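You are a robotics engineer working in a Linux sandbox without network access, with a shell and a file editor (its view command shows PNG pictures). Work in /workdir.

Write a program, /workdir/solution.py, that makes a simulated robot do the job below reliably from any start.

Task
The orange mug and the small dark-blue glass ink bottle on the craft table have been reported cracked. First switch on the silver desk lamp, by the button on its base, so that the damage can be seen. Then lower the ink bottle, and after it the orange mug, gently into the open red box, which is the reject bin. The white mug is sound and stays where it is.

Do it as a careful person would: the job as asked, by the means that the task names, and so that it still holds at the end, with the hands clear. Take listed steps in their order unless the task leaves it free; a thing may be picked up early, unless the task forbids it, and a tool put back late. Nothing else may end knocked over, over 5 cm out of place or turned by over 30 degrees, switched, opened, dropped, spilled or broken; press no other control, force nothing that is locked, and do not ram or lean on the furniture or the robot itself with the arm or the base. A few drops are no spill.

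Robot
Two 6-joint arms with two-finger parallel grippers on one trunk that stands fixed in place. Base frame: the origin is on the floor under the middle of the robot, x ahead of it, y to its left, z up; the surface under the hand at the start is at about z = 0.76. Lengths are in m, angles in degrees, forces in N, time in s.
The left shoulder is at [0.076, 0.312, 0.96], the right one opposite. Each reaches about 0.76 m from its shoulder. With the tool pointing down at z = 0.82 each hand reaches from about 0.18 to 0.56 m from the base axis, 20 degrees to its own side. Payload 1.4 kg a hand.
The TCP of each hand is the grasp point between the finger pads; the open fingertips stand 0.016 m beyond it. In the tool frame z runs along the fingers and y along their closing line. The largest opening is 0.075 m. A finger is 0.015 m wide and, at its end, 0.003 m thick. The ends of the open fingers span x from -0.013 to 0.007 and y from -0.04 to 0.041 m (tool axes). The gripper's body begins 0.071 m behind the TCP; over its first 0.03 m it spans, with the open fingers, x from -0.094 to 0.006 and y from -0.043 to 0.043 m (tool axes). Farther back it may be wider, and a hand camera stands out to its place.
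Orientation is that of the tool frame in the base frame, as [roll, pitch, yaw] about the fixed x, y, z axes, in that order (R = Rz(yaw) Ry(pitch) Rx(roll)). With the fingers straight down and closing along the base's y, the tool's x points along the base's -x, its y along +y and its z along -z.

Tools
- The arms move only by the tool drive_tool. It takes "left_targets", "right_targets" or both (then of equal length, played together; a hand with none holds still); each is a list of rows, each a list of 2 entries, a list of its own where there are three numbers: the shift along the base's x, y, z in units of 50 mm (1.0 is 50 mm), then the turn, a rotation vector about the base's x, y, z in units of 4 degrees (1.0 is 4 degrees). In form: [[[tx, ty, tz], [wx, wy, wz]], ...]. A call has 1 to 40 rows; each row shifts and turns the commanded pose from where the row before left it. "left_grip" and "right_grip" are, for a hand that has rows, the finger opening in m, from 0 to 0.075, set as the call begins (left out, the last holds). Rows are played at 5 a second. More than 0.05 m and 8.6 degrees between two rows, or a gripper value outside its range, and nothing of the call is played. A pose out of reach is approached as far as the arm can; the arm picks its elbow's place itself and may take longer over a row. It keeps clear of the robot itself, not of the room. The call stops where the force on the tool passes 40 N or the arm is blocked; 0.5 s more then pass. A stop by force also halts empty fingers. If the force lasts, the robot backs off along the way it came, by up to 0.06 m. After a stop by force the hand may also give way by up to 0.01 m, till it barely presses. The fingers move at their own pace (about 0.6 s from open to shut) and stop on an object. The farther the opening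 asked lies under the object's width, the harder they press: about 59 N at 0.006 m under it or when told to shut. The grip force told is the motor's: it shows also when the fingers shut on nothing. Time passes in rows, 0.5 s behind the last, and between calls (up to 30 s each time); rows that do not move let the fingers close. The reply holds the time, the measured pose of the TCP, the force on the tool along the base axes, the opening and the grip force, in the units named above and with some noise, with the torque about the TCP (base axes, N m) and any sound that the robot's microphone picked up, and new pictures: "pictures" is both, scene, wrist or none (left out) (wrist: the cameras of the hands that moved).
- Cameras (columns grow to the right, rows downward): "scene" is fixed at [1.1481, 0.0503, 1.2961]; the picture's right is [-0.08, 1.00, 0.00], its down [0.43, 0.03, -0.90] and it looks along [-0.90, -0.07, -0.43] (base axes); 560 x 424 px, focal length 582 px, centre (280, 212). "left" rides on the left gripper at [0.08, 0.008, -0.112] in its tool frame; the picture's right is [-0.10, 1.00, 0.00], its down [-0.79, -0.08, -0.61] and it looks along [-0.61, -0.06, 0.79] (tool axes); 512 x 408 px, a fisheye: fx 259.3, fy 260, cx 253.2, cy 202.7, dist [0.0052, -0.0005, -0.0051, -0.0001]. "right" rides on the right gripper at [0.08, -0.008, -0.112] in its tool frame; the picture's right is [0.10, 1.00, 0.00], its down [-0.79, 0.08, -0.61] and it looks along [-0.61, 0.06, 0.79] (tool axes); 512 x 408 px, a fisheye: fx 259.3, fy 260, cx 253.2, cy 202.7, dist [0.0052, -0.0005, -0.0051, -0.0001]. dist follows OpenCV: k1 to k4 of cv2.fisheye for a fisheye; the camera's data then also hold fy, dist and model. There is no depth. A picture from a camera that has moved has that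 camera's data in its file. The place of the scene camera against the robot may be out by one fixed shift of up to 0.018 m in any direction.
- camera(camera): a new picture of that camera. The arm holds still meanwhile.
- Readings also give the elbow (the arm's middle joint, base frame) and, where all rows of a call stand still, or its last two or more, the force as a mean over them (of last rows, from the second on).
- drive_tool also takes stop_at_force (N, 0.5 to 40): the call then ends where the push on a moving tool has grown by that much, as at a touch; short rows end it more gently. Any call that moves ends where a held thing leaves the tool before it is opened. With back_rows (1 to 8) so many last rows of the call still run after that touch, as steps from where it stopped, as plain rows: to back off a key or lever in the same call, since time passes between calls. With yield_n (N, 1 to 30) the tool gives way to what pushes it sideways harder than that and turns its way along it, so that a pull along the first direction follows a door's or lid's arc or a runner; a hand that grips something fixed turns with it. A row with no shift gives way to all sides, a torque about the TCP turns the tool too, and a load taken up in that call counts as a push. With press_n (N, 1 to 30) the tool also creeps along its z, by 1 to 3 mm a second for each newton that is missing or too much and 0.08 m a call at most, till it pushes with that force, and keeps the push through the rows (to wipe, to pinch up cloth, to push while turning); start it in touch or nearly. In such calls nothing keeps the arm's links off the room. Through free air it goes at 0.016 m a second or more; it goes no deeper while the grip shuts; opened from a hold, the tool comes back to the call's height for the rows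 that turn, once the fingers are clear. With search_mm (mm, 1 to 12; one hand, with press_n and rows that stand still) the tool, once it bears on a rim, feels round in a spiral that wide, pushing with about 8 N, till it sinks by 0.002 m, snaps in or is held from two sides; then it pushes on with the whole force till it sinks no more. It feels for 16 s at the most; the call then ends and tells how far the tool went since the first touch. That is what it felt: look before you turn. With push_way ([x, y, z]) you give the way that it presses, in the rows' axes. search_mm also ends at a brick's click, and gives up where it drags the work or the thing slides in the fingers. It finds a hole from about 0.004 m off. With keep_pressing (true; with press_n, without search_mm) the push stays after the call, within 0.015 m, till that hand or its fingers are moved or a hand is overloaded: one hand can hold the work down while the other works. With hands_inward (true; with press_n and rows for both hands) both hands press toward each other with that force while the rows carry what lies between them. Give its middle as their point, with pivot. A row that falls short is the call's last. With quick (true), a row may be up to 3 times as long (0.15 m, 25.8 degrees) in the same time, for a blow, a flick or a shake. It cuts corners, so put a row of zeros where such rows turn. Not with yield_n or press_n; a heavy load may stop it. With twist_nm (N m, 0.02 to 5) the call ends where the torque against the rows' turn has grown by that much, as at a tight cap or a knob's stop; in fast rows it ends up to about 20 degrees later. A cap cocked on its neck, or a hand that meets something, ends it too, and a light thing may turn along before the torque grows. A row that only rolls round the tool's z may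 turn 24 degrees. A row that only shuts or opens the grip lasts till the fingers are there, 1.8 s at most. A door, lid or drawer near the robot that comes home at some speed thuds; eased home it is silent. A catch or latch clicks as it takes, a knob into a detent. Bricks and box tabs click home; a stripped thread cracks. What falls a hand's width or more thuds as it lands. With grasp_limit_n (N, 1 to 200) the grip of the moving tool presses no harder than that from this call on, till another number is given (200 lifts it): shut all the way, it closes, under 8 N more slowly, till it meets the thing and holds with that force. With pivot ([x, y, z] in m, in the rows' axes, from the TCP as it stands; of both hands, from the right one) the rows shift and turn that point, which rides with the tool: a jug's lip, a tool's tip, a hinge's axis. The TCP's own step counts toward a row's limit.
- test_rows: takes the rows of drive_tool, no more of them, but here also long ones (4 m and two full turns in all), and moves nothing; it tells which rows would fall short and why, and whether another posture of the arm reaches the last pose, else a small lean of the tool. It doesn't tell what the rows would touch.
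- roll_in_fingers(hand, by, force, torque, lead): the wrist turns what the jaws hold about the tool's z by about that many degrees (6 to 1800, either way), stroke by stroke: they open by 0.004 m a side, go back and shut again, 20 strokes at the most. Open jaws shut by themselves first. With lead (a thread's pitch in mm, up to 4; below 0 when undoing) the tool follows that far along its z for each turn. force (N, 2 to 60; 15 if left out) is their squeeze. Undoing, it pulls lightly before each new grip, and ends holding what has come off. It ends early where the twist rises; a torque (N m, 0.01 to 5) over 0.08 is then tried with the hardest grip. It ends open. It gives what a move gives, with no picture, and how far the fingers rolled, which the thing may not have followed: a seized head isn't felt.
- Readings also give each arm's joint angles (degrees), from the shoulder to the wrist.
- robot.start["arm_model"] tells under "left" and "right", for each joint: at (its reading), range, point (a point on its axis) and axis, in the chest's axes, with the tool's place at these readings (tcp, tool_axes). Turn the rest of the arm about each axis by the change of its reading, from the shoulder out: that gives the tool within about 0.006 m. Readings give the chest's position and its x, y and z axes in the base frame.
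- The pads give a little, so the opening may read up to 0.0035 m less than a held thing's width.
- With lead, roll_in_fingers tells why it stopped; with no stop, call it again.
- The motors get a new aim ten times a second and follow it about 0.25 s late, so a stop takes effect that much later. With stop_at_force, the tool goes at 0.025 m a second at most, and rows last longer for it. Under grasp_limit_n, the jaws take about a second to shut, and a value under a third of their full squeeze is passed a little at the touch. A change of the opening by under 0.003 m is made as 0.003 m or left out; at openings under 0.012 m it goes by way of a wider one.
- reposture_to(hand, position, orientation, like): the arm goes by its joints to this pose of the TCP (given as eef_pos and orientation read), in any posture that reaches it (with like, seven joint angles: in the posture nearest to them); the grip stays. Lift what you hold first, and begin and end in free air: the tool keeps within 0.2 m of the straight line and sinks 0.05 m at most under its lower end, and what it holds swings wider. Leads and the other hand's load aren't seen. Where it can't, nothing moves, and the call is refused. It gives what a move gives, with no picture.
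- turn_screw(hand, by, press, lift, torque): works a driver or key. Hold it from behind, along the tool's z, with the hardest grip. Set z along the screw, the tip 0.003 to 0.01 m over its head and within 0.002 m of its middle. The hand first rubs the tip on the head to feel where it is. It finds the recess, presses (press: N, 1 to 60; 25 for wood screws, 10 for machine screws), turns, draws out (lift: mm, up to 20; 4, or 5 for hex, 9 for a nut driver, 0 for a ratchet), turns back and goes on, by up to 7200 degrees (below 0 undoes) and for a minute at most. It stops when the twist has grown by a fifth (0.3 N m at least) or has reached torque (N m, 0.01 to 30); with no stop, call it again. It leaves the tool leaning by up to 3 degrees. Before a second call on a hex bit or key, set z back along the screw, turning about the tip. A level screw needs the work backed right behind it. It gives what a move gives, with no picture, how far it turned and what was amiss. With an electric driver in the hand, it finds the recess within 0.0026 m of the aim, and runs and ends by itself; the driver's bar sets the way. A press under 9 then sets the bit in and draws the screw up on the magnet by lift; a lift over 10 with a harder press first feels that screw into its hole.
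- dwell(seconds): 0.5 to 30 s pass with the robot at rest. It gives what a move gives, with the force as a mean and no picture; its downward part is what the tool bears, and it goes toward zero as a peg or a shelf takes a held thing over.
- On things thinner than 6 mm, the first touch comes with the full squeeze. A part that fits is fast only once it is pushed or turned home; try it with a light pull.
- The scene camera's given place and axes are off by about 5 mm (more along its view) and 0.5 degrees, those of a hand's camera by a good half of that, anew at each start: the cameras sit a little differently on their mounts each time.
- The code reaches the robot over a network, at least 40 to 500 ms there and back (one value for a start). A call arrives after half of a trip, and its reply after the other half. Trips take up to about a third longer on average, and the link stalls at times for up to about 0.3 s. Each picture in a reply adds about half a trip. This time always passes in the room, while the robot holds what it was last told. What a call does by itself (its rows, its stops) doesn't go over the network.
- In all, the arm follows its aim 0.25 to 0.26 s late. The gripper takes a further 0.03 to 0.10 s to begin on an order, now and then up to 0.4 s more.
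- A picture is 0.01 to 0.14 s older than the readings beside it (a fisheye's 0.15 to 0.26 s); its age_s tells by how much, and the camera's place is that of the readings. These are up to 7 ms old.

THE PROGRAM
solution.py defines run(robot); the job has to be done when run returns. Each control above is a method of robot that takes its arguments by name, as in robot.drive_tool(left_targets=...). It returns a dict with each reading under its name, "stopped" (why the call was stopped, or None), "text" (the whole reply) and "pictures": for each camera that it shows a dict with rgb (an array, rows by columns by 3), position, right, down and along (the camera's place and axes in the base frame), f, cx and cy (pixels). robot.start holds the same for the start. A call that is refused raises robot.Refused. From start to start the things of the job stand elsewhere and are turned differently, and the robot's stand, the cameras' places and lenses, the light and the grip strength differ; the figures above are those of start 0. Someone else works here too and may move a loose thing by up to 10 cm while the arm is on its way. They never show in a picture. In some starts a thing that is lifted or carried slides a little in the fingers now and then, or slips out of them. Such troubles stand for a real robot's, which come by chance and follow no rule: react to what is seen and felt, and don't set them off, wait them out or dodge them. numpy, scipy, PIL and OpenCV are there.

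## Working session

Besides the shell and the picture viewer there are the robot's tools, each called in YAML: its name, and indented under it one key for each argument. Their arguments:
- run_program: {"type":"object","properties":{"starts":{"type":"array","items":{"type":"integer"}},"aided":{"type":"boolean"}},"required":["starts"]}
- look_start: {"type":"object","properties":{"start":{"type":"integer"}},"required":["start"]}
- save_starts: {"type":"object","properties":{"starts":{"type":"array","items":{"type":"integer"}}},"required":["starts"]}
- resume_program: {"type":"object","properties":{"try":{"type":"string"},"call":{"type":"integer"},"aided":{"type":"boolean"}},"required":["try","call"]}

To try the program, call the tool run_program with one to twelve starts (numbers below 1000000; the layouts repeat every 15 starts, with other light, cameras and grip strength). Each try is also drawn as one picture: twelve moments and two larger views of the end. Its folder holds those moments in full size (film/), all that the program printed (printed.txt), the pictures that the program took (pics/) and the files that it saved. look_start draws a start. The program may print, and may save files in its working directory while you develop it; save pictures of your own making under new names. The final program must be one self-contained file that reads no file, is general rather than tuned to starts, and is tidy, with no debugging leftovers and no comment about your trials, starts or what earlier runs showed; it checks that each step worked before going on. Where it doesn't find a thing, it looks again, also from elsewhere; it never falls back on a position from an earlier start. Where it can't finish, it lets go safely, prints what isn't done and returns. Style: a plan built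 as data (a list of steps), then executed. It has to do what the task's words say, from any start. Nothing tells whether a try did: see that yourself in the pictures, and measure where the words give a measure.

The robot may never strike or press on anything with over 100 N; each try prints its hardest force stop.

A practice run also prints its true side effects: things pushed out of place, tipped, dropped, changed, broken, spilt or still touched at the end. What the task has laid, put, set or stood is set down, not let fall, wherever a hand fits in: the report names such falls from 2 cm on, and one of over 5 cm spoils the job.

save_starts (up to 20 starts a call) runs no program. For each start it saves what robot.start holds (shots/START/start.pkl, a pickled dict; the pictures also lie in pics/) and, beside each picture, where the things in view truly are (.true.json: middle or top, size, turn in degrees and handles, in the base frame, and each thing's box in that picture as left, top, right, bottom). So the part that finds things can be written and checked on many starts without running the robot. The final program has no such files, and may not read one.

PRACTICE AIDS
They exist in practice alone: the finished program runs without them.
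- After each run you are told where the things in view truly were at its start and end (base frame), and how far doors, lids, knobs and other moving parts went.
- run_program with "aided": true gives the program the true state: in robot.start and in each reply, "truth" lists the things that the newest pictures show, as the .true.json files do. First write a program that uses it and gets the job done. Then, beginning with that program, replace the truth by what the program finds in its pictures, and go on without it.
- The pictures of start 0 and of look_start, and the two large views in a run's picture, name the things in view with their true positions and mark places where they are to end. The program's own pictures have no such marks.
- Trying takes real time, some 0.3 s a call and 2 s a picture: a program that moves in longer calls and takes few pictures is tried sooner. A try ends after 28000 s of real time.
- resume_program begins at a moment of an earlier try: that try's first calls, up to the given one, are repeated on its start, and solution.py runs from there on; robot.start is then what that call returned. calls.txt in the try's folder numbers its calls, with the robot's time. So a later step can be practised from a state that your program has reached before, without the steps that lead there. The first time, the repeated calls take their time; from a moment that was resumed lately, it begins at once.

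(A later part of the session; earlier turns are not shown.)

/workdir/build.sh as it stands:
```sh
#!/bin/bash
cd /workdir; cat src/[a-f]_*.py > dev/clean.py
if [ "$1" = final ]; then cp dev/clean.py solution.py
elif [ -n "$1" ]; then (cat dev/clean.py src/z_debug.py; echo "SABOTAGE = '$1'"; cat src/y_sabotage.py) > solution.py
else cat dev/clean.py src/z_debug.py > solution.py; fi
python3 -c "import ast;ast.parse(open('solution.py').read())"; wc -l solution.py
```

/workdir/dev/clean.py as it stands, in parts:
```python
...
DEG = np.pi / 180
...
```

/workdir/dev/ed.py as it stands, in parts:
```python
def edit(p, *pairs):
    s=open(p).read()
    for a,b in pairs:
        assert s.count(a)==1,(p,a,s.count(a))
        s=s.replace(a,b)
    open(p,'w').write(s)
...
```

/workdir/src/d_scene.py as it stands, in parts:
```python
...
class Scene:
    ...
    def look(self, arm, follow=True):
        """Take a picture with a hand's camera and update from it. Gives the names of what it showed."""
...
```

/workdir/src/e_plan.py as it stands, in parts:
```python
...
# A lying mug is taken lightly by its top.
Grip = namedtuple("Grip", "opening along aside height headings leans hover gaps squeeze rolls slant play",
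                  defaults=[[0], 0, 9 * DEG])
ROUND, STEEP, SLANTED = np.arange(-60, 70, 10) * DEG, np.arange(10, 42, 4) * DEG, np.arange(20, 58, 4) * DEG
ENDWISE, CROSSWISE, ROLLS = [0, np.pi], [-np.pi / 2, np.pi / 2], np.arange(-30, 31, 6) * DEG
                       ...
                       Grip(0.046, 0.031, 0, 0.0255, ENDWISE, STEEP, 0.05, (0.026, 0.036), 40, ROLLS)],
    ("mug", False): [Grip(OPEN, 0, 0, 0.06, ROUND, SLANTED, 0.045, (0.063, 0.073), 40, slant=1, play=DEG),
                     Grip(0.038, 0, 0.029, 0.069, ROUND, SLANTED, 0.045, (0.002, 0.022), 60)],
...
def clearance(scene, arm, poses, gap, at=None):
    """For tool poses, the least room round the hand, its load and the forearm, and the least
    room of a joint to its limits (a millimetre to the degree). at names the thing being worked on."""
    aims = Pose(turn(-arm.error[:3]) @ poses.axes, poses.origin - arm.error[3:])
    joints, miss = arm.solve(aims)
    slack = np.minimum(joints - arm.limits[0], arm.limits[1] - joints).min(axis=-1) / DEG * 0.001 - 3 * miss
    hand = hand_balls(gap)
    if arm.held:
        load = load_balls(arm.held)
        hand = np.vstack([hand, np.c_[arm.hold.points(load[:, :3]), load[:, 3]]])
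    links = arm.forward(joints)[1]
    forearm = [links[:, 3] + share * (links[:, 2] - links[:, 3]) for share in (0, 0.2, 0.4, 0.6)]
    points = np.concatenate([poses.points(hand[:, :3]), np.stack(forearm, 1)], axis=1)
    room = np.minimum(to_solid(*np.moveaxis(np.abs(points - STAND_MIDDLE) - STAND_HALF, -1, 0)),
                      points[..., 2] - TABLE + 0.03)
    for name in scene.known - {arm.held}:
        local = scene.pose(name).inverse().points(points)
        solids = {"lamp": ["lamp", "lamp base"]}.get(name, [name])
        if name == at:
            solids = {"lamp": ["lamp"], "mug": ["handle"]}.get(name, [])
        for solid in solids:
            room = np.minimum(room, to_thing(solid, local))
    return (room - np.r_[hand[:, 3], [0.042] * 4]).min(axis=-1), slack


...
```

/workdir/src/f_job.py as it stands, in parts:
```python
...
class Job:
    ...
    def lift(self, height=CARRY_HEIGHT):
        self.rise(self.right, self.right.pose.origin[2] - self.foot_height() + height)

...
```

```bash
cd /workdir && awk '/Done: take the left hand/{f=1} f' runs/040_start432/log.txt | awk '/Done: lower the ink/{exit} 1' | sed 's/ F \[.*sag \[[^]]*\]//; s/err \[[^]]*\] \[[^]]*\]//; s/t=[0-9.]* //; s/  */ /g' | cut -c1-165 | sed -n '12,120p'
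```

```text
#30 r move<feel_to<descend at [0.419 0.054 0.791] off [-0.1 0.1 0.5] 0.1deg gap 0.075 sq 0.1 
#31 LOOK r bottle(7,-5,0) box(7,-5,0) 0.2s
#32 r grip<_g<take at [0.42 0.053 0.788] gap 0.0513 sq 16.6 
#33 r move<rise<pick_up at [0.414 0.047 0.798] off [ -5.3 -5.4 -10.5] 1.9deg gap 0.0513 sq 16.7 foot 8.5 
#34 r move<tilt_bottle<pick_up at [0.413 0.047 0.806] off [-1.4 -0.1 -2.1] 0.6deg gap 0.0513 sq 16.0 foot 15.3 
#35 r move<rise<pick_up at [0.414 0.049 0.832] off [1.2 1.6 3.3] 0.4deg gap 0.0505 sq 16.0 foot 41.1 
#37 r report_slip<drive<_d at [0.418 0.052 0.855] gap 0.0122 sq 0.0 
#37 r move<rise<pick_up at [0.418 0.052 0.855] off [4.1 3.6 6.9] 1.3deg gap 0.0122 sq 0.0 ?
Trouble (lower the ink bottle into the red box): the bottle slipped out of the fingers
#38 r move<rise<look_from at [0.419 0.049 0.905] off [ 0.4 -0.7 -5.1] 0.5deg gap 0.0 sq 0.0 
#39 r move<travel<look_from at [ 0.228 -0.19 1.051] off [-1.9 -0. 0.5] 0.3deg gap 0.075 sq 0.0 
#40 LOOK r box(8,-5,0) TRULYMOVED bottle [48. 16.] 24deg 0.1s
#41 r move<travel<look_from at [ 0.332 -0.079 1.032] off [2.3 1.3 1.6] 0.5deg gap 0.075 sq 0.0 
#42 LOOK r bottle(7,-3,-0)TILT90.0LIES[475. 73. 24.] box(8,-5,1) mug(7,-4,0) 0.2s
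 plan [0.458 0.066 0.782] heading 24 lean 38 room -15 0.0s
 plan [0.444 0.06 0.784] heading 24 lean 38 room -7 0.0s
 plan [0.479 0.066 0.789] heading 114 lean 38 room -10 0.0s
 plan [0.496 0.083 0.789] heading 24 lean 38 room -11 0.1s
 plan [0.444 0.06 0.784] heading 24 lean 38 room -7 0.0s
#43 r move<travel<look_from at [0.416 0.034 0.885] off [0.7 1.7 1.6] 0.6deg gap 0.075 sq 0.1 
#44 LOOK r bottle(8,-2,-0)TILT90.0LIES[476. 74. 24.] box(8,-5,1) mug(7,-3,-0) 0.6s
 plan [0.458 0.066 0.782] heading 24 lean 38 room -16 0.0s
 plan [0.445 0.06 0.784] heading 24 lean 38 room -7 0.0s
 plan [0.479 0.067 0.789] heading 114 lean 38 room -10 0.0s
 plan [0.496 0.084 0.789] heading 24 lean 38 room -11 0.1s
 plan [0.445 0.06 0.784] heading 24 lean 38 room -7 0.0s
#45 r move<travel<home_in at [0.415 0.032 0.884] off [-0.1 -0.4 0.1] 0.2deg gap 0.0661 sq 0.0 
#46 LOOK r bottle(8,-2,0)TILT90.0LIES[476. 74. 24.] box(8,-5,1) mug(7,-4,-0) 0.5s
 plan [0.445 0.06 0.784] heading 24 lean 38 room -7 0.0s
#47 r move<feel_to<settle at [0.445 0.06 0.84 ] off [-0.2 0. 1.5] 0.3deg gap 0.0661 sq 0.1 
#48 LOOK r bottle(8,-3,-0)TILT90.0LIES[476. 73. 24.] box(8,-5,0) mug(7,-4,0) 0.6s
 plan [0.445 0.059 0.784] heading 24 lean 38 room -7 0.0s
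Trouble (lower the ink bottle into the red box): there is no room for the hand at the bottle
#49 r move<rise<look_from at [0.443 0.06 0.904] off [-0.2 -1.7 -6.1] 0.6deg gap 0.0661 sq 0.0 
#50 r move<travel<look_from at [ 0.229 -0.191 1.051] off [-0.9 -0.8 1. ] 0.6deg gap 0.075 sq 0.1 
#51 LOOK r bottle(8,-2,-0)TILT90.0LIES[476. 74. 24.] box(8,-5,1) 0.2s
 plan [0.459 0.066 0.782] heading 24 lean 38 room -16 0.0s
 plan [0.445 0.06 0.784] heading 24 lean 38 room -7 0.0s
 plan [0.479 0.066 0.789] heading 114 lean 38 room -473 0.0s
 plan [0.497 0.083 0.789] heading 24 lean 38 room -11 0.1s
 plan [0.445 0.06 0.784] heading 24 lean 38 room -7 0.0s
#52 r move<travel<look_from at [0.416 0.033 0.884] off [-0.1 0.5 0. ] 0.1deg gap 0.075 sq 0.1 
#53 LOOK r bottle(8,-2,-0)TILT90.0LIES[476. 74. 24.] box(8,-5,1) mug(7,-4,-0) 0.6s
 plan [0.459 0.066 0.782] heading 24 lean 38 room -16 0.0s
 plan [0.445 0.06 0.784] heading 24 lean 38 room -7 0.0s
 plan [0.479 0.066 0.789] heading 114 lean 38 room -10 0.0s
 plan [0.497 0.084 0.789] heading 24 lean 38 room -11 0.1s
 plan [0.445 0.06 0.784] heading 24 lean 38 room -7 0.0s
#54 r move<travel<home_in at [0.416 0.035 0.884] off [ 0.6 2.3 -0.1] 0.4deg gap 0.0659 sq 0.0 
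#55 LOOK r bottle(8,-2,-0)TILT90.0LIES[476. 74. 24.] box(8,-5,1) mug(7,-4,0) 0.5s
 plan [0.445 0.06 0.784] heading 24 lean 38 room -7 0.0s
#56 r move<feel_to<settle at [0.446 0.058 0.84 ] off [ 0.5 -2. 1. ] 0.4deg gap 0.0659 sq 0.1 
#57 LOOK r bottle(9,-3,0)TILT90.0LIES[477. 73. 24.] box(8,-5,0) mug(7,-4,-0) 0.7s
 plan [0.446 0.059 0.784] heading 24 lean 38 room -7 0.0s
Trouble (lower the ink bottle into the red box): there is no room for the hand at the bottle
#58 r move<rise<look_from at [0.445 0.059 0.905] off [ 0.2 -1.1 -5. ] 0.3deg gap 0.0659 sq 0.1 
#59 r move<travel<look_from at [ 0.229 -0.19 1.052] off [-1.2 -0.3 2.2] 0.5deg gap 0.075 sq 0.0 
#60 LOOK r bottle(8,-2,-0)TILT90.0LIES[476. 74. 24.] box(8,-5,1) 0.3s
 plan [0.459 0.066 0.782] heading 24 lean 38 room -16 0.0s
 plan [0.445 0.06 0.784] heading 24 lean 38 room -7 0.0s
 plan [0.48 0.066 0.789] heading 114 lean 38 room -819 0.0s
 plan [0.497 0.084 0.789] heading 24 lean 38 room -11 0.1s
 plan [0.497 0.084 0.789] heading 24 lean 38 room -11 0.1s
#61 r move<travel<look_from at [0.464 0.067 0.89 ] off [1.2 0.5 0.9] 0.4deg gap 0.075 sq 0.0 
#62 LOOK r bottle(8,-3,0)TILT90.0LIES[476. 73. 25.] box(9,-4,1) mug(7,-3,0) 0.8s
 plan [0.459 0.065 0.782] heading 25 lean 38 room -17 0.0s
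 plan [0.445 0.059 0.784] heading 25 lean 38 room -7 0.0s
 plan [0.48 0.066 0.789] heading 115 lean 38 room -3652 0.0s
 plan [0.497 0.083 0.789] heading 25 lean 38 room -12 0.1s
 plan [0.445 0.059 0.784] heading 25 lean 38 room -7 0.0s
#63 r move<travel<home_in at [0.415 0.03 0.88 ] off [-1.1 -1.7 -3.8] 0.5deg gap 0.0659 sq 0.0 
#64 r move<travel<home_in at [0.415 0.03 0.879] off [-1.2 -1.4 -4.5] 0.5deg gap 0.0659 sq 0.0 
#65 LOOK r bottle(8,-3,0)TILT90.0LIES[476. 73. 26.] box(8,-4,1) mug(8,-3,-0) 0.3s
 plan [0.446 0.058 0.784] heading 26 lean 38 room -7 0.0s
#66 r move<feel_to<settle at [0.446 0.059 0.841] off [0.4 0.5 2.3] 0.1deg gap 0.0659 sq 0.1 
#67 LOOK r bottle(8,-3,0)TILT90.0LIES[476. 73. 26.] box(-2,25,21) mug(7,-3,-0) 0.4s
 plan [0.445 0.058 0.784] heading 26 lean 38 room -7 0.0s
#68 r move<feel_to<descend at [0.448 0.058 0.83 ] off [1.1 0.2 3.6] 0.6deg gap 0.0659 sq 0.1 
#69 r move<feel_to<descend at [0.446 0.058 0.814] off [-0.2 0.3 1.6] 0.5deg gap 0.0659 sq 0.0 
#70 r move<feel_to<descend at [0.445 0.056 0.8 ] off [-1.1 -1.9 1.8] 0.4deg gap 0.0659 sq 0.0 
#71 r move<feel_to<descend at [0.449 0.06 0.793] off [3.9 2. 9.3] 1.4deg gap 0.0659 sq 0.1 
#72 r move<feel_to<settle at [0.449 0.06 0.793] off [3.9 1.9 9.1] 1.3deg gap 0.0659 sq 0.0 
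#73 r move<feel_to<settle at [0.449 0.06 0.793] off [3.7 2.4 8.9] 1.3deg gap 0.0659 sq 0.1 
#74 r move<feel_to<settle at [0.45 0.06 0.792] off [4.6 2.5 8.6] 1.4deg gap 0.0659 sq 0.1 
#75 LOOK r bottle(7,-1,-0)TILT91.0LIES[476. 73. 26.] box(-2,25,21) TRULYMOVED mug [9. 1.] -1deg 0.6s
#76 r move<feel_to<settle at [0.444 0.058 0.779] off [-1.3 0.1 -5.3] 0.5deg gap 0.0659 sq 0.0 
#77 r move<feel_to<settle at [0.442 0.055 0.777] off [-3.3 -2.9 -6.8] 1.1deg gap 0.0659 sq 0.1 
#78 r move<feel_to<settle at [0.444 0.056 0.779] off [-1.1 -1.9 -4.6] 0.6deg gap 0.0659 sq 0.1 
#79 LOOK r bottle(7,-1,-0)TILT91.0LIES[476. 73. 26.] TRULYMOVED mug [3. 1.] -1deg 0.4s
#80 r move<feel_to<settle at [0.443 0.055 0.78 ] off [-1.9 -2.7 -3.6] 1.0deg gap 0.0659 sq 0.1 
#81 r move<feel_to<settle at [0.445 0.057 0.781] off [-0.5 -0.8 -2.6] 0.4deg gap 0.0659 sq 0.0 
#82 LOOK r bottle(7,-1,0)TILT91.0LIES[476. 73. 26.] 0.3s
#83 r grip<_g<take at [0.446 0.058 0.782] gap 0.0503 sq 32.7 
#84 r move<rise<pick_up at [0.44 0.051 0.786] off [ -5.9 -6.2 -15.8] 2.3deg gap 0.0503 sq 33.3 foot 2.8 
#85 r move<rise<pick_up at [0.438 0.049 0.799] off [-1.5 -2.5 -2.2] 0.3deg gap 0.0503 sq 32.8 foot 16.2 
#86 r move<rise<pick_up at [0.437 0.048 0.823] off [-1. -0.6 0.9] 0.2deg gap 0.0503 sq 33.0 foot 39.2 
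#87 r move<rise<pick_up at [0.438 0.048 0.841] off [ 0.7 0.1 -0.3] 0.1deg gap 0.0503 sq 32.4 foot 58.0 
#88 r move<rise<lift at [0.436 0.048 0.894] off [-1.5 -0.6 0.7] 0.3deg gap 0.0503 sq 32.4 foot 110.5 
#89 LOOK r HELD bottle [-35. -20. 32.] tilt 94/94.0 in tool [-2. -0. -3.] box(-71,40,2) mug(-3,-5,2) 0.3s
 plan [ 0.387 -0.131 0.786] heading 37 lean 40 room 11 1.0s
#90 r move<travel<home_in at [ 0.359 -0.144 0.908] off [-1.4 0.9 2.2] 0.4deg gap 0.0503 sq 32.3 foot 126.7 
#91 LOOK r HELD bottle [-29. -26. 33.] tilt 90/90.0 in tool [-3. 0. -1.] box(-1,-6,1) 0.2s
 plan [ 0.456 -0.179 0.788] heading 36 lean 39 room 12 1.0s
#92 r move<travel<home_in at [ 0.426 -0.187 0.91 ] off [-1.2 0.9 2.7] 0.4deg gap 0.0503 sq 32.4 foot 127.1 
#93 LOOK r HELD bottle [-28. -25. 34.] tilt 90/90.0 in tool [-2. 1. -1.] box(-1,-5,1) 0.2s
 plan [ 0.455 -0.178 0.788] heading 36 lean 39 room 12 1.2s
#94 r move<feel_to<settle at [ 0.456 -0.178 0.884] off [0.6 0.7 1.6] 0.1deg gap 0.0503 sq 32.6 foot 101.0 
#95 LOOK r HELD bottle [-29. -24. 35.] tilt 90/90.0 in tool [-2. 1. -1.] box(-1,-5,1) 0.2s
 plan [ 0.455 -0.178 0.788] heading 36 lean 38 room 12 1.1s
```

View /workdir/runs/040_start432/film.png

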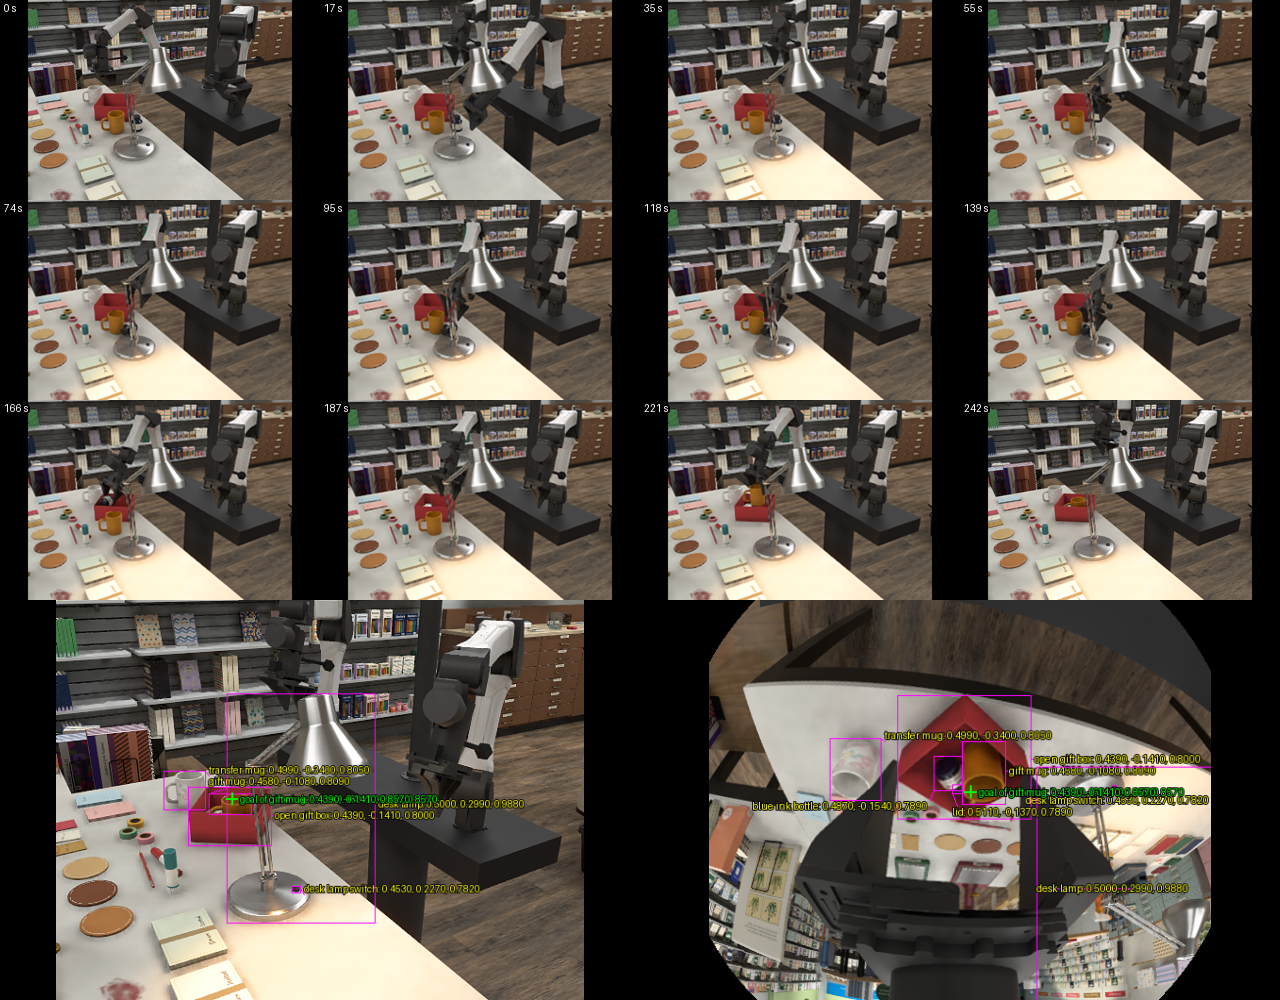

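```bash
cd /workdir && python3 - <<'E'
import sys; sys.path.insert(0,'dev')
from ed import edit
edit('src/e_plan.py',
('''Grip = namedtuple("Grip", "opening along aside height headings leans hover gaps squeeze rolls slant play",
                  defaults=[[0], 0, 9 * DEG])
''','''SNUG, LOOSE = 1 * DEG, 9 * DEG
Grip = namedtuple("Grip", "opening along aside height headings leans hover gaps squeeze rolls slant play",
                  defaults=[[0], 0, LOOSE])
'''),('play=DEG)','play=SNUG)'))
edit('src/f_job.py',
('''        if arm.held:
            self.lift()
            seen = scene.look(arm) | {arm.held}
''','''        if arm.held:
            arm.play = LOOSE  # it may have been knocked askew
            self.lift()
            seen = scene.look(arm) | {arm.held}
'''))
E
./build.sh; cat dev/t_plan6.py; cd dev; OMP_NUM_THREADS=1 timeout 560 python3 t_plan6.py | tail -20
```

```text
1574 solution.py
# standing mug: room for each grip and in the box afterwards; real layouts and random handle turns
from fake import *
from multiprocessing import Pool
def one(a_):
    n,k=a_; r=np.random.default_rng(n*100+k)
    f=Fake(n); j=Job(f); sc=true_scene(n); a=j.right; home=Pose(tool_axes(.2,.4),np.array([.33,-.08,1.03])); put(a,home)
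    if k: sc.place('mug')[2]=r.uniform(-np.pi,np.pi)
    p,_=choose_grasp(sc,a,'bottle',choose_grip(sc,a,'bottle',[])[0]); put(a,p)
    a.held,a.hold,a.gap='bottle',p.inverse()@sc.pose('bottle'),.051; sc.known.discard('bottle')
    q,_=choose_spot(sc,a); sc.put('bottle',q@a.hold); a.held=None; a.gap=OPEN; out=[]; txt=[]
    for g in GRIPS['mug',False]:
        s=deepcopy(sc); put(a,home); a.held=None
        p,r1=choose_grasp(s,a,'mug',g); put(a,p); q3=a.joints[2]/DEG
        a.held,a.hold,a.gap='mug',p.inverse()@s.pose('mug'),.069 if g.slant else .007; s.known.discard('mug')
        q,r2=choose_spot(s,a); out+=[r1*1000,r2*1000]; txt.append(f"h{desc(p).split(' h')[1]} q3={q3:.0f} {r1*1000:.0f} -> h{desc(q).split(' h')[1]} {(s.pose('box').inverse().point((q@a.hold).origin)[:2]*1000).round(0)} {r2*1000:.0f}")
    return n,k,sc.place('mug')[2]/DEG,out,txt
if __name__=='__main__':
    with Pool(2) as p: R=p.map(one,[(n,k) for n in [0,1,2,3,4,5,6,7,23,9,10,11,12,13,14] for k in range(4)])
    print(np.percentile([r[3] for r in R],[0,10,25,50],axis=0).round(0).T.tolist())
    for r in R:
        if r[1]==0 or min(r[3][:2])<6: print(r[0],r[1],'yaw %.0f'%r[2],' || '.join(r[4]))
2 0 yaw 0 h34 l20 q3=86 7 -> h7 l20 [-14.  28.] 15 || h34 l20 q3=85 18 -> h7 l20 [-28.  28.] 18
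2 1 yaw 177 h24 l20 q3=85 6 -> h27 l20 [-14.  28.] 15 || h34 l20 q3=85 20 -> h47 l20 [-21.  28.] 18
2 2 yaw -55 h4 l24 q3=88 3 -> h27 l24 [-14.  28.] 15 || h-16 l20 q3=86 18 -> h7 l20 [-28.  28.] 18
3 0 yaw 89 h64 l20 q3=60 21 -> h13 l20 [-35.  14.] 11 || h34 l20 q3=62 29 -> h33 l20 [-35. -21.] 11
4 0 yaw 0 h40 l36 q3=53 10 -> h33 l36 [-35.  -7.] 11 || h30 l36 q3=49 14 -> h23 l36 [-35.  -7.] 11
5 0 yaw 0 h34 l20 q3=85 7 -> h63 l20 [-14.  28.] 15 || h34 l20 q3=85 18 -> h23 l20 [-28.  28.] 18
5 1 yaw 179 h24 l20 q3=85 6 -> h-27 l20 [-28. -21.] 9 || h34 l20 q3=85 20 -> h-37 l20 [-28. -28.] 10
6 0 yaw 0 h29 l52 q3=103 15 -> h2 l52 [-14. -21.] 9 || h29 l24 q3=54 18 -> h-8 l24 [  0. -28.] 11
7 0 yaw 0 h34 l36 q3=44 10 -> h15 l36 [-35. -14.] 11 || h24 l40 q3=51 13 -> h15 l40 [-28. -35.] 11
7 1 yaw 152 h4 l52 q3=70 2 -> h-5 l52 [-28.  21.] 13 || h14 l40 q3=51 18 -> h15 l40 [-28.  14.] 15
23 0 yaw 0 h40 l28 q3=56 9 -> h7 l28 [-28.  -0.] 11 || h40 l28 q3=52 17 -> h-3 l28 [-28. -28.] 12
9 0 yaw 0 h40 l20 q3=53 7 -> h-51 l20 [35.  0.] 10 || h40 l20 q3=50 18 -> h-51 l20 [35. 21.] 11
10 0 yaw 0 h40 l44 q3=87 13 -> h60 l44 [-7. 28.] 12 || h40 l28 q3=52 17 -> h40 l28 [-28.  28.] 17
10 2 yaw -43 h20 l40 q3=76 4 -> h80 l40 [-14.  28.] 15 || h0 l28 q3=52 17 -> h40 l28 [-28.  28.] 17
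11 0 yaw -27 h-1 l20 q3=79 21 -> h-25 l20 [ -0. -28.] 11 || h19 l20 q3=83 19 -> h-5 l20 [ 35. -35.] 11
12 0 yaw -5 h24 l24 q3=55 19 -> h-35 l24 [-21.  35.] 11 || h44 l24 q3=56 20 -> h-5 l24 [-28.  28.] 14
12 2 yaw -163 h24 l24 q3=55 26 -> h15 l24 [-21.  14.] 6 || h34 l24 q3=54 17 -> h15 l24 [-28.   7.] 8
13 0 yaw 8 h34 l20 q3=72 20 -> h61 l20 [28. 21.] 13 || h34 l20 q3=72 18 -> h61 l20 [28. 21.] 13
14 0 yaw 0 h34 l20 q3=69 7 -> h-8 l20 [  0. -28.] 11 || h34 l20 q3=67 18 -> h-8 l20 [ 35. -28.] 11
14 3 yaw -40 h14 l20 q3=67 3 -> h12 l20 [  0. -28.] 11 || h4 l20 q3=72 19 -> h2 l20 [ 35. -28.] 11
```

```bash
cd /workdir && ./build.sh "slack mug"
```

```text
1655 solution.py
```

run_program:
  starts: [421,439,441,442,445,450]
  aided: true

```text
start 421: the program ran to its end; ended at 225 s after 137 calls; force stops 0; side effects: none; picture: runs/041_start421/film.png
truly, at the start (base frame, m): desk lamp switch middle [0.403, 0.177, 0.782], slid to -0.0 (shut 0.0, open 0.002); blue ink bottle middle [0.37, 0.01, 0.794], turned -90.0 degrees; open gift box middle [0.432, -0.226, 0.8], turned 176.0 degrees; gift mug middle [0.509, 0.03, 0.805], turned 0.0 degrees; desk lamp middle [0.45, 0.249, 0.988], turned 180.0 degrees; lid middle [0.37, 0.01, 0.823], turned -90.0 degrees; transfer mug middle [0.449, -0.39, 0.805], turned 0.0 degrees; marker pen middle [0.59, -0.09, 0.769], turned -82.0 degrees; roll of washi tape middle [0.6, -0.23, 0.767], turned -90.0 degrees; invitation box middle [0.635, 0.2, 0.766], turned -93.0 degrees; glue stick middle [0.61, 0.03, 0.808], turned -90.0 degrees; roll of washi tape middle [0.6, -0.33, 0.767], turned -90.0 degrees; pencil middle [0.635, -0.09, 0.764], turned -95.0 degrees; roll of washi tape middle [0.63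, -0.28, 0.767], turned -90.0 degrees
truly, at the end (base frame, m): desk lamp switch middle [0.403, 0.177, 0.782], slid to -0.0 (shut 0.0, open 0.002); blue ink bottle middle [0.403, -0.217, 0.798], turned -135.0 degrees; open gift box middle [0.432, -0.226, 0.8], turned 176.0 degrees; gift mug middle [0.472, -0.247, 0.809], turned 54.0 degrees; lid middle [0.403, -0.217, 0.827], turned -135.0 degrees; desk lamp middle [0.45, 0.249, 0.988], turned 180.0 degrees; transfer mug middle [0.449, -0.39, 0.805], turned 0.0 degrees
truly, parts that move: desk lamp switch slides from 0 (shut) to 2 (open) mm: -0 at the start, -0 to 0.9 on the way, -0 at the end
Trouble (lower the orange mug into the red box): the mug slipped out of the fingers
Trouble (lower the orange mug into the red box): the mug slipped out of the fingers

start 439: the program ran to its end; ended at 779 s after 376 calls; force stops 0; side effects: gift box open was pushed out of place; gift mug was dropped, not set down; picture: runs/041_start439/film.png
truly, at the start (base frame, m): desk lamp switch middle [0.453, 0.227, 0.782], slid to -0.0 (shut 0.0, open 0.002); blue ink bottle middle [0.42, 0.06, 0.794], turned -90.0 degrees; open gift box middle [0.455, -0.15, 0.8], turned 43.0 degrees; gift mug middle [0.559, 0.08, 0.805], turned 0.0 degrees; lid middle [0.42, 0.06, 0.823], turned -90.0 degrees; desk lamp middle [0.5, 0.299, 0.988], turned 180.0 degrees; transfer mug middle [0.499, -0.34, 0.805], turned 0.0 degrees; glue stick middle [0.66, 0.08, 0.808], turned -90.0 degrees
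truly, at the end (base frame, m): desk lamp switch middle [0.453, 0.227, 0.782], slid to -0.0 (shut 0.0, open 0.002); blue ink bottle middle [0.535, -0.069, 0.798], turned -117.0 degrees; open gift box middle [0.482, -0.085, 0.8], turned 5.0 degrees; gift mug middle [0.612, 0.001, 0.786], turned 6.0 degrees; desk lamp middle [0.5, 0.299, 0.988], turned 180.0 degrees; lid middle [0.535, -0.069, 0.827], turned -117.0 degrees; transfer mug middle [0.499, -0.34, 0.805], turned 0.0 degrees
truly, parts that move: desk lamp switch slides from 0 (shut) to 2 (open) mm: -0 at the start, -0 to 1.1 on the way, -0 at the end
Trouble (lower the orange mug into the red box): the mug slipped out of the fingers
Trouble (lower the orange mug into the red box): something is in the way of the right hand
Trouble (lower the orange mug into the red box): the fingers do not get round the mug
Trouble (lower the orange mug into the red box): something is in the way of the right hand
Trouble (lower the orange mug into the red box): something is in the way of the right hand
Trouble (lower the orange mug into the red box): something is in the way of the right hand
Trouble (lower the orange mug into the red box): something is in the way of the right hand
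Trouble (lower the orange mug into the red box): there is no room for the hand at the mug
Trouble (lower the orange mug into the red box): something is in the way of the right hand
Trouble (lower the orange mug into the red box): something is in the way of the right hand
Trouble (lower the orange mug into the red box): something is in the way of the right hand
Trouble (lower the orange mug into the red box): something is in the way of the right hand
Not done: lower the orange mug into the red box; take the right hand clear

start 441: the program ran to its end; ended at 554 s after 303 calls; force stops 0; side effects: gift box open was pushed out of place; picture: runs/041_start441/film.png
truly, at the start (base frame, m): desk lamp switch middle [0.453, 0.127, 0.782], slid to -0.0 (shut 0.0, open 0.002); blue ink bottle middle [0.42, -0.04, 0.794], turned -90.0 degrees; open gift box middle [0.482, -0.229, 0.8], turned 112.0 degrees; gift mug middle [0.559, -0.02, 0.805], turned 0.0 degrees; lid middle [0.42, -0.04, 0.823], turned -90.0 degrees; desk lamp middle [0.5, 0.199, 0.988], turned 180.0 degrees
truly, at the end (base frame, m): desk lamp switch middle [0.453, 0.127, 0.782], slid to -0.0 (shut 0.0, open 0.002); blue ink bottle middle [0.462, -0.188, 0.798], turned -84.0 degrees; open gift box middle [0.501, -0.177, 0.8], turned 132.0 degrees; gift mug middle [0.432, -0.091, 0.811], turned -48.0 degrees; lid middle [0.462, -0.188, 0.827], turned -84.0 degrees; desk lamp middle [0.5, 0.199, 0.988], turned 180.0 degrees
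truly, parts that move: desk lamp switch slides from 0 (shut) to 2 (open) mm: -0 at the start, -0 to 1 on the way, -0 at the end
Trouble (lower the orange mug into the red box): the mug slipped out of the fingers
Trouble (lower the orange mug into the red box): something is in the way of the right hand
Trouble (lower the orange mug into the red box): the fingers do not get round the mug
Trouble (lower the orange mug into the red box): the fingers do not get round the mug
Trouble (lower the orange mug into the red box): something is in the way of the right hand
Trouble (lower the orange mug into the red box): something is in the way of the right hand
Trouble (lower the orange mug into the red box): the fingers do not get round the mug
Trouble (lower the orange mug into the red box): the fingers did not close on the mug
Trouble (lower the orange mug into the red box): the fingers did not close on the mug
Trouble (lower the orange mug into the red box): something is in the way of the right hand
Trouble (lower the orange mug into the red box): something is in the way of the right hand
Trouble (lower the orange mug into the red box): something is in the way of the right hand
Not done: lower the orange mug into the red box; take the right hand clear

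start 442: the program ran to its end; ended at 408 s after 226 calls; force stops 0; side effects: craft glue tipped; craft glue was pushed out of place; picture: runs/041_start442/film.png
truly, at the start (base frame, m): desk lamp switch middle [0.503, 0.177, 0.782], slid to -0.0 (shut 0.0, open 0.002); blue ink bottle middle [0.47, 0.01, 0.794], turned -90.0 degrees; open gift box middle [0.466, -0.188, 0.8], turned -125.0 degrees; gift mug middle [0.609, 0.03, 0.805], turned 0.0 degrees; lid middle [0.47, 0.01, 0.823], turned -90.0 degrees; desk lamp middle [0.55, 0.249, 0.988], turned 180.0 degrees
truly, at the end (base frame, m): desk lamp switch middle [0.512, 0.165, 0.782], slid to -0.0 (shut 0.0, open 0.002); blue ink bottle middle [0.501, -0.198, 0.789], turned -49.0 degrees; open gift box middle [0.465, -0.184, 0.8], turned -125.0 degrees; gift mug middle [0.69, 0.064, 0.787], turned -68.0 degrees; desk lamp middle [0.548, 0.242, 0.988], turned -172.0 degrees; lid middle [0.524, -0.18, 0.789], turned -49.0 degrees; transfer mug middle [0.549, -0.39, 0.805], turned 0.0 degrees
truly, parts that move: desk lamp switch slides from 0 (shut) to 2 (open) mm: -0 at the start, -0 to 0.7 on the way, -0 at the end
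Trouble (lower the ink bottle into the red box): the bottle slipped out of the fingers
Trouble (lower the ink bottle into the red box): the bottle is not where it was
Trouble (lower the orange mug into the red box): the mug slipped out of the fingers
Trouble (lower the orange mug into the red box): the mug slipped out of the fingers
Trouble (lower the orange mug into the red box): the mug slipped out of the fingers
Trouble (lower the orange mug into the red box): the hand cannot get at the mug
Trouble (lower the orange mug into the red box): the hand cannot get at the mug
Trouble (lower the orange mug into the red box): the hand cannot get at the mug
Trouble (lower the orange mug into the red box): the hand cannot get at the mug
Trouble (lower the orange mug into the red box): the hand cannot get at the mug
Trouble (lower the orange mug into the red box): the hand cannot get at the mug
Trouble (lower the orange mug into the red box): the hand cannot get at the mug
Trouble (lower the orange mug into the red box): the hand cannot get at the mug
Trouble (lower the orange mug into the red box): the hand cannot get at the mug
Not done: lower the orange mug into the red box; take the right hand clear

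start 445: the program ran to its end; ended at 196 s after 118 calls; force stops 0; side effects: none; picture: runs/041_start445/film.png
truly, at the start (base frame, m): desk lamp switch middle [0.403, 0.227, 0.782], slid to -0.0 (shut 0.0, open 0.002); blue ink bottle middle [0.37, 0.06, 0.794], turned -90.0 degrees; open gift box middle [0.351, -0.155, 0.8], turned -10.0 degrees; gift mug middle [0.509, 0.08, 0.805], turned 0.0 degrees; transfer mug middle [0.449, -0.34, 0.805], turned 0.0 degrees; roll of washi tape middle [0.6, -0.28, 0.767], turned -90.0 degrees; roll of washi tape middle [0.6, -0.18, 0.767], turned -90.0 degrees; roll of washi tape middle [0.63, -0.23, 0.767], turned -90.0 degrees; memo pad middle [0.64, -0.4, 0.764], turned -91.0 degrees; desk lamp middle [0.45, 0.299, 0.988], turned -180.0 degrees; marker pen middle [0.59, -0.04, 0.769], turned -82.0 degrees; memo pad middle [0.65, -0.51, 0.764], turned -94.0 degrees; lid middle [0.37, 0.06, 0.823], turned -90.0 degrees; pencil middle [0.635, -0.04, 0.764], turned -95.0 degrees; wooden gift tag middle [0.78, -0.3, 0.762], turned -94.0 degrees; wooden gift tag middle [0.78, -0.37, 0.762], turned -90.0 degrees
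truly, at the end (base frame, m): desk lamp switch middle [0.403, 0.227, 0.782], slid to -0.0 (shut 0.0, open 0.002); blue ink bottle middle [0.362, -0.191, 0.798], turned -136.0 degrees; open gift box middle [0.332, -0.176, 0.8], turned -12.0 degrees; gift mug middle [0.296, -0.177, 0.809], turned -122.0 degrees; lid middle [0.362, -0.191, 0.827], turned -136.0 degrees; desk lamp middle [0.45, 0.299, 0.988], turned -180.0 degrees; transfer mug middle [0.449, -0.34, 0.805], turned 0.0 degrees; invitation box middle [0.65, 0.42, 0.766], turned -91.0 degrees
truly, parts that move: desk lamp switch slides from 0 (shut) to 2 (open) mm: -0 at the start, -0 to 1.4 on the way, -0 at the end
Trouble (lower the orange mug into the red box): the mug slipped out of the fingers

start 450: the program ran to its end; ended at 250 s after 144 calls; force stops 0; side effects: none; picture: runs/041_start450/film.png
truly, at the start (base frame, m): desk lamp switch middle [0.453, 0.227, 0.782], slid to -0.0 (shut 0.0, open 0.002); blue ink bottle middle [0.42, 0.06, 0.794], turned -90.0 degrees; open gift box middle [0.466, -0.138, 0.8], turned 173.0 degrees; gift mug middle [0.523, 0.052, 0.805], turned -167.0 degrees; transfer mug middle [0.499, -0.34, 0.805], turned 0.0 degrees; lid middle [0.42, 0.06, 0.823], turned -90.0 degrees; roll of washi tape middle [0.65, -0.28, 0.767], turned -90.0 degrees; desk lamp middle [0.5, 0.299, 0.988], turned -180.0 degrees; roll of washi tape middle [0.65, -0.18, 0.767], turned -90.0 degrees; roll of washi tape middle [0.68, -0.23, 0.767], turned -90.0 degrees; memo pad middle [0.69, -0.4, 0.764], turned -91.0 degrees; marker pen middle [0.64, -0.04, 0.769], turned -82.0 degrees; memo pad middle [0.7, -0.51, 0.764], turned -94.0 degrees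; pencil middle [0.685, -0.04, 0.764], turned -95.0 degrees; glue stick middle [0.66, 0.08, 0.808], turned -90.0 degrees
truly, at the end (base frame, m): desk lamp switch middle [0.453, 0.227, 0.782], slid to -0.0 (shut 0.0, open 0.002); blue ink bottle middle [0.424, -0.144, 0.798], turned -79.0 degrees; open gift box middle [0.459, -0.183, 0.8], turned 175.0 degrees; gift mug middle [0.456, -0.216, 0.809], turned -150.0 degrees; lid middle [0.424, -0.144, 0.827], turned -79.0 degrees; desk lamp middle [0.5, 0.299, 0.988], turned -180.0 degrees; transfer mug middle [0.499, -0.34, 0.805], turned 0.0 degrees
truly, parts that move: desk lamp switch slides from 0 (shut) to 2 (open) mm: -0 at the start, -0 to 1.1 on the way, -0 at the end
Trouble (lower the orange mug into the red box): the mug slipped out of the fingers
Trouble (lower the orange mug into the red box): something is in the way of the right hand
Trouble (lower the orange mug into the red box): something is in the way of the right hand
Trouble (lower the orange mug into the red box): something is in the way of the right hand
Trouble (lower the orange mug into the red box): something is in the way of the mug
```

```bash
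cd /workdir && for s in 421 439 441 442 445 450; do echo "== $s"; awk '/Done: lower the ink/{f=1} f' runs/041_start$s/log.txt | grep -E "SABOT|TRULY|Trouble|grip<_g<take|TRUE after" | sed 's/ F \[.*sag \[[^]]*\]//; s/err \[[^]]*\] \[[^]]*\]//; s/t=[0-9.]* //; s/  */ /g; s/(lower the orange mug into the red box)//; s/bottle([^)]*)//' | cut -c1-150 | head -9; done; grep -h -A1 "grip<_g<take" runs/039_start301/log.txt runs/040_start426/log.txt | head -0; grep -B3 "slipped" runs/039_start301/log.txt runs/040_start426/log.txt -h | sed 's/ F \[.*sag \[[^]]*\]//; s/  */ /g' | cut -c1-170
```

```text
== 421
#68 r grip<_g<take at [0.49 0.022 0.825] gap 0.0706 sq 36.8 
SABOTAGE slack mug at 0.038
Trouble : the mug slipped out of the fingers
#78 LOOK r  box(8,-5,0) TRULYMOVED mug [-29. -22.] 8deg 0.4s
#92 r grip<_g<take at [0.461 0.001 0.825] gap 0.0704 sq 36.3 
Trouble : the mug slipped out of the fingers
#99 LOOK r  box(8,-4,0) mug(14,6,36)LIES[447. 5. 40.] TRULYMOVED mug [-27. -9.] -4deg 0.4s
#112 r grip<_g<take at [ 0.435 -0.006 0.827] gap 0.0706 sq 36.4 
 TRUE after box [ 432. -226. 760.] tilt 0.0 mug [ 461. -263. 764.] tilt 0.0 bottle [ 403. -217. 764.] tilt 0.0
== 439
#64 r grip<_g<take at [0.539 0.074 0.823] gap 0.0697 sq 32.5 
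SABOTAGE slack mug at 0.057
Trouble : the mug slipped out of the fingers
#75 LOOK r  box(10,-2,0) TRULYMOVED box [-2. -3.] 1deg TRULYMOVED mug [ 15. -108.] -5deg 0.4s
Trouble : something is in the way of the right hand
#89 LOOK r  box(12,-0,-0) TRULYMOVED mug [4. 1.] 3deg 0.3s
#106 LOOK r box(8,-3,1) mug(-12,-3,-91)TILT89.0LIES[552. -27. -90.] TRULYMOVED box [-2. -2.] 0deg TRULYMOVED mug [5. 3.] 3deg TRULYMOVED bottle [-2. -
Trouble : the fingers do not get round the mug
#123 LOOK r  box(19,5,-2) TRULYMOVED box [-11. -9.] 3deg TRULYMOVED mug [-10. -6.] -15deg TRULYMOVED bottle [-10. -11.] 2deg 0.4s
== 441
#65 r grip<_g<take at [ 0.54 -0.032 0.823] gap 0.0696 sq 34.3 
SABOTAGE slack mug at 0.112
Trouble : the mug slipped out of the fingers
#76 LOOK r box(3,1,2) mug(-12,10,-89)TILT89.0LIES[ 449. -101. 220.] TRULYMOVED box [ 2. -10.] -2deg TRULYMOVED mug [-79. -91.] -51deg TRULYMOVED bottl
#82 LOOK r  box(2,-3,3) mug(-14,5,-89)TILT89.0LIES[ 446. -105. 220.] TRULYMOVED box [4. 4.] -2deg TRULYMOVED bottle [4. 5.] -1deg 0.7s
Trouble : something is in the way of the right hand
#90 LOOK r  box(8,-12,3) mug(-2,-8,-90)TILT89.0LIES[ 447. -104. 220.] TRULYMOVED box [ 9. 33.] 16deg TRULYMOVED mug [-11. 14.] 1deg TRULYMOVED bottle 
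#104 LOOK r  box(8,-15,1) mug(-1,-13,-90)TILT89.0LIES[ 446. -106. 219.] TRULYMOVED box [0. 5.] 3deg TRULYMOVED mug [-2. 3.] -1deg TRULYMOVED bottle [0
#108 LOOK r  box(9,-18,2) mug(-1,-15,-90)TILT89.0LIES[ 445. -106. 219.] TRULYMOVED box [0. 3.] 0deg 1.1s
== 442
#97 LOOK r mug(2,-5,-5) TRULYMOVED mug [3. 2.] 6deg 0.1s
#100 r grip<_g<take at [0.588 0.024 0.824] gap 0.0693 sq 36.2 
Trouble : the mug slipped out of the fingers
#107 LOOK r TILT91.0LIES[ 510. -201. 38.] box(7,-5,1) TRULYMOVED mug [-35. -10.] -3deg 0.3s
#122 r grip<_g<take at [0.555 0.018 0.823] gap 0.0708 sq 37.2 
SABOTAGE slack mug at 0.058
Trouble : the mug slipped out of the fingers
#132 LOOK r TILT91.0LIES[ 509. -201. 37.] box(7,-5,0) TRULYMOVED mug [69. 19.] -65deg 0.3s
#137 LOOK r mug(-11,17,92)TILT89.0LIES[626. 52. 386.] TRULYMOVED mug [ 9. -6.] -3deg TRULYMOVED lamp [15. -1.] -350deg 0.3s
== 445
#65 r grip<_g<take at [0.487 0.075 0.823] gap 0.0707 sq 32.6 
SABOTAGE slack mug at 0.114
Trouble : the mug slipped out of the fingers
#76 LOOK r  box(6,1,1) TRULYMOVED box [ 0. -4.] -2deg TRULYMOVED mug [ -29. -126.] -37deg TRULYMOVED bottle [ 0. -3.] -1deg 0.4s
#90 r grip<_g<take at [ 0.432 -0.059 0.801] gap 0.0698 sq 5.7 
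#97 LOOK r box(7,-2,1) TRULYMOVED box [-19. -17.] 0deg TRULYMOVED bottle [-18. -16.] 1deg 0.1s
 TRUE after box [ 332. -176. 760.] tilt 0.0 mug [ 306. -160. 764.] tilt 0.0 bottle [ 362. -191. 764.] tilt 0.0
#117 LOOK r  box(5,-2,1) mug(7,-2,2) TRULYMOVED mug [3. 3.] -1deg 0.4s
== 450
#66 r grip<_g<take at [0.541 0.046 0.826] gap 0.0707 sq 35.7 
SABOTAGE slack mug at 0.112
Trouble : the mug slipped out of the fingers
#77 LOOK r  box(9,-12,0) mug(16,-24,90)TILT89.0LIES[460. -25. 210.] TRULYMOVED box [ -6. -47.] 2deg TRULYMOVED mug [-98. -57.] 287deg TRULYMOVED bottl
#90 r grip<_g<take at [ 0.432 -0.041 0.799] gap 0.0707 sq 6.1 
Trouble : something is in the way of the right hand
Trouble : something is in the way of the right hand
Trouble : something is in the way of the right hand
Trouble : something is in the way of the mug
#70 t=110.4 r move<rise<pick_up at [0.477 0.01 0.837] off [-4.4 -3.8 -8.2] 1.5deg gap 0.0706 sq 36.5 foot 8.4 
#72 t=114.6 r report_slip<drive<_d at [0.485 0.016 0.885] gap 0.0 sq 0.1 
#72 t=114.6 r move<rise<pick_up at [0.485 0.016 0.885] off [ 7.8 6. 19.7] 3.2deg gap 0.0 sq 0.1 ?
Trouble (lower the orange mug into the red box): the mug slipped out of the fingers
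--
#65 t=96.3 r move<rise<pick_up at [ 0.526 -0.04 0.833] off [ -6.5 -4. -10.1] 1.9deg gap 0.0697 sq 34.4 foot 6.6 
#67 t=100.1 r report_slip<drive<_d at [ 0.533 -0.035 0.878] gap 0.0 sq 27.7 
#67 t=100.1 r move<rise<pick_up at [ 0.533 -0.035 0.878] off [ 7.4 4.8 15.1] 2.6deg gap 0.0 sq 27.7 ?
Trouble (lower the orange mug into the red box): the mug slipped out of the fingers
```

```bash
cd /workdir && f(){ n=$(awk '/SABOT/{f=1} f&&/LOOK/{print $1}' runs/041_start$1/log.txt | sed -n "$2p" | tr -d '#'); echo -n "041_start$1:$n "; }; A="$(f 439 2)$(f 441 2)$(f 442 2)$(f 450 2)$(f 421 2)$(f 445 2)"; cd dev; OMP_NUM_THREADS=1 python3 replay.py -n $A
```

```text
041_start439 77 {'bottle': (11, -3, 0), 'box': (10, -1, 0), 'mug': (-4, 3, -85, 'LIES', -90)}
041_start441 78 {'bottle': (4, -2, 0), 'box': (5, 0, 3), 'mug': (-13, 9, -89, 'LIES', 220)}
041_start442 134 {'bottle': (8, -3, 0, 'LIES', 38), 'box': (7, -5, 1), 'mug': (-4, 12, 90, 'LIES', 387)}
041_start450 79 {'bottle': (10, -9, 0), 'box': (11, -10, 1), 'mug': (16, -23, 90, 'LIES', 210)}
041_start421 80 {'bottle': (9, -5, 0), 'box': (8, -4, 0), 'mug': (7, -2, -2)}
041_start445 78 {'bottle': (9, 1, 0), 'box': (6, 1, 2), 'mug': (-10, 12, -89, 'LIES', 235)}
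```

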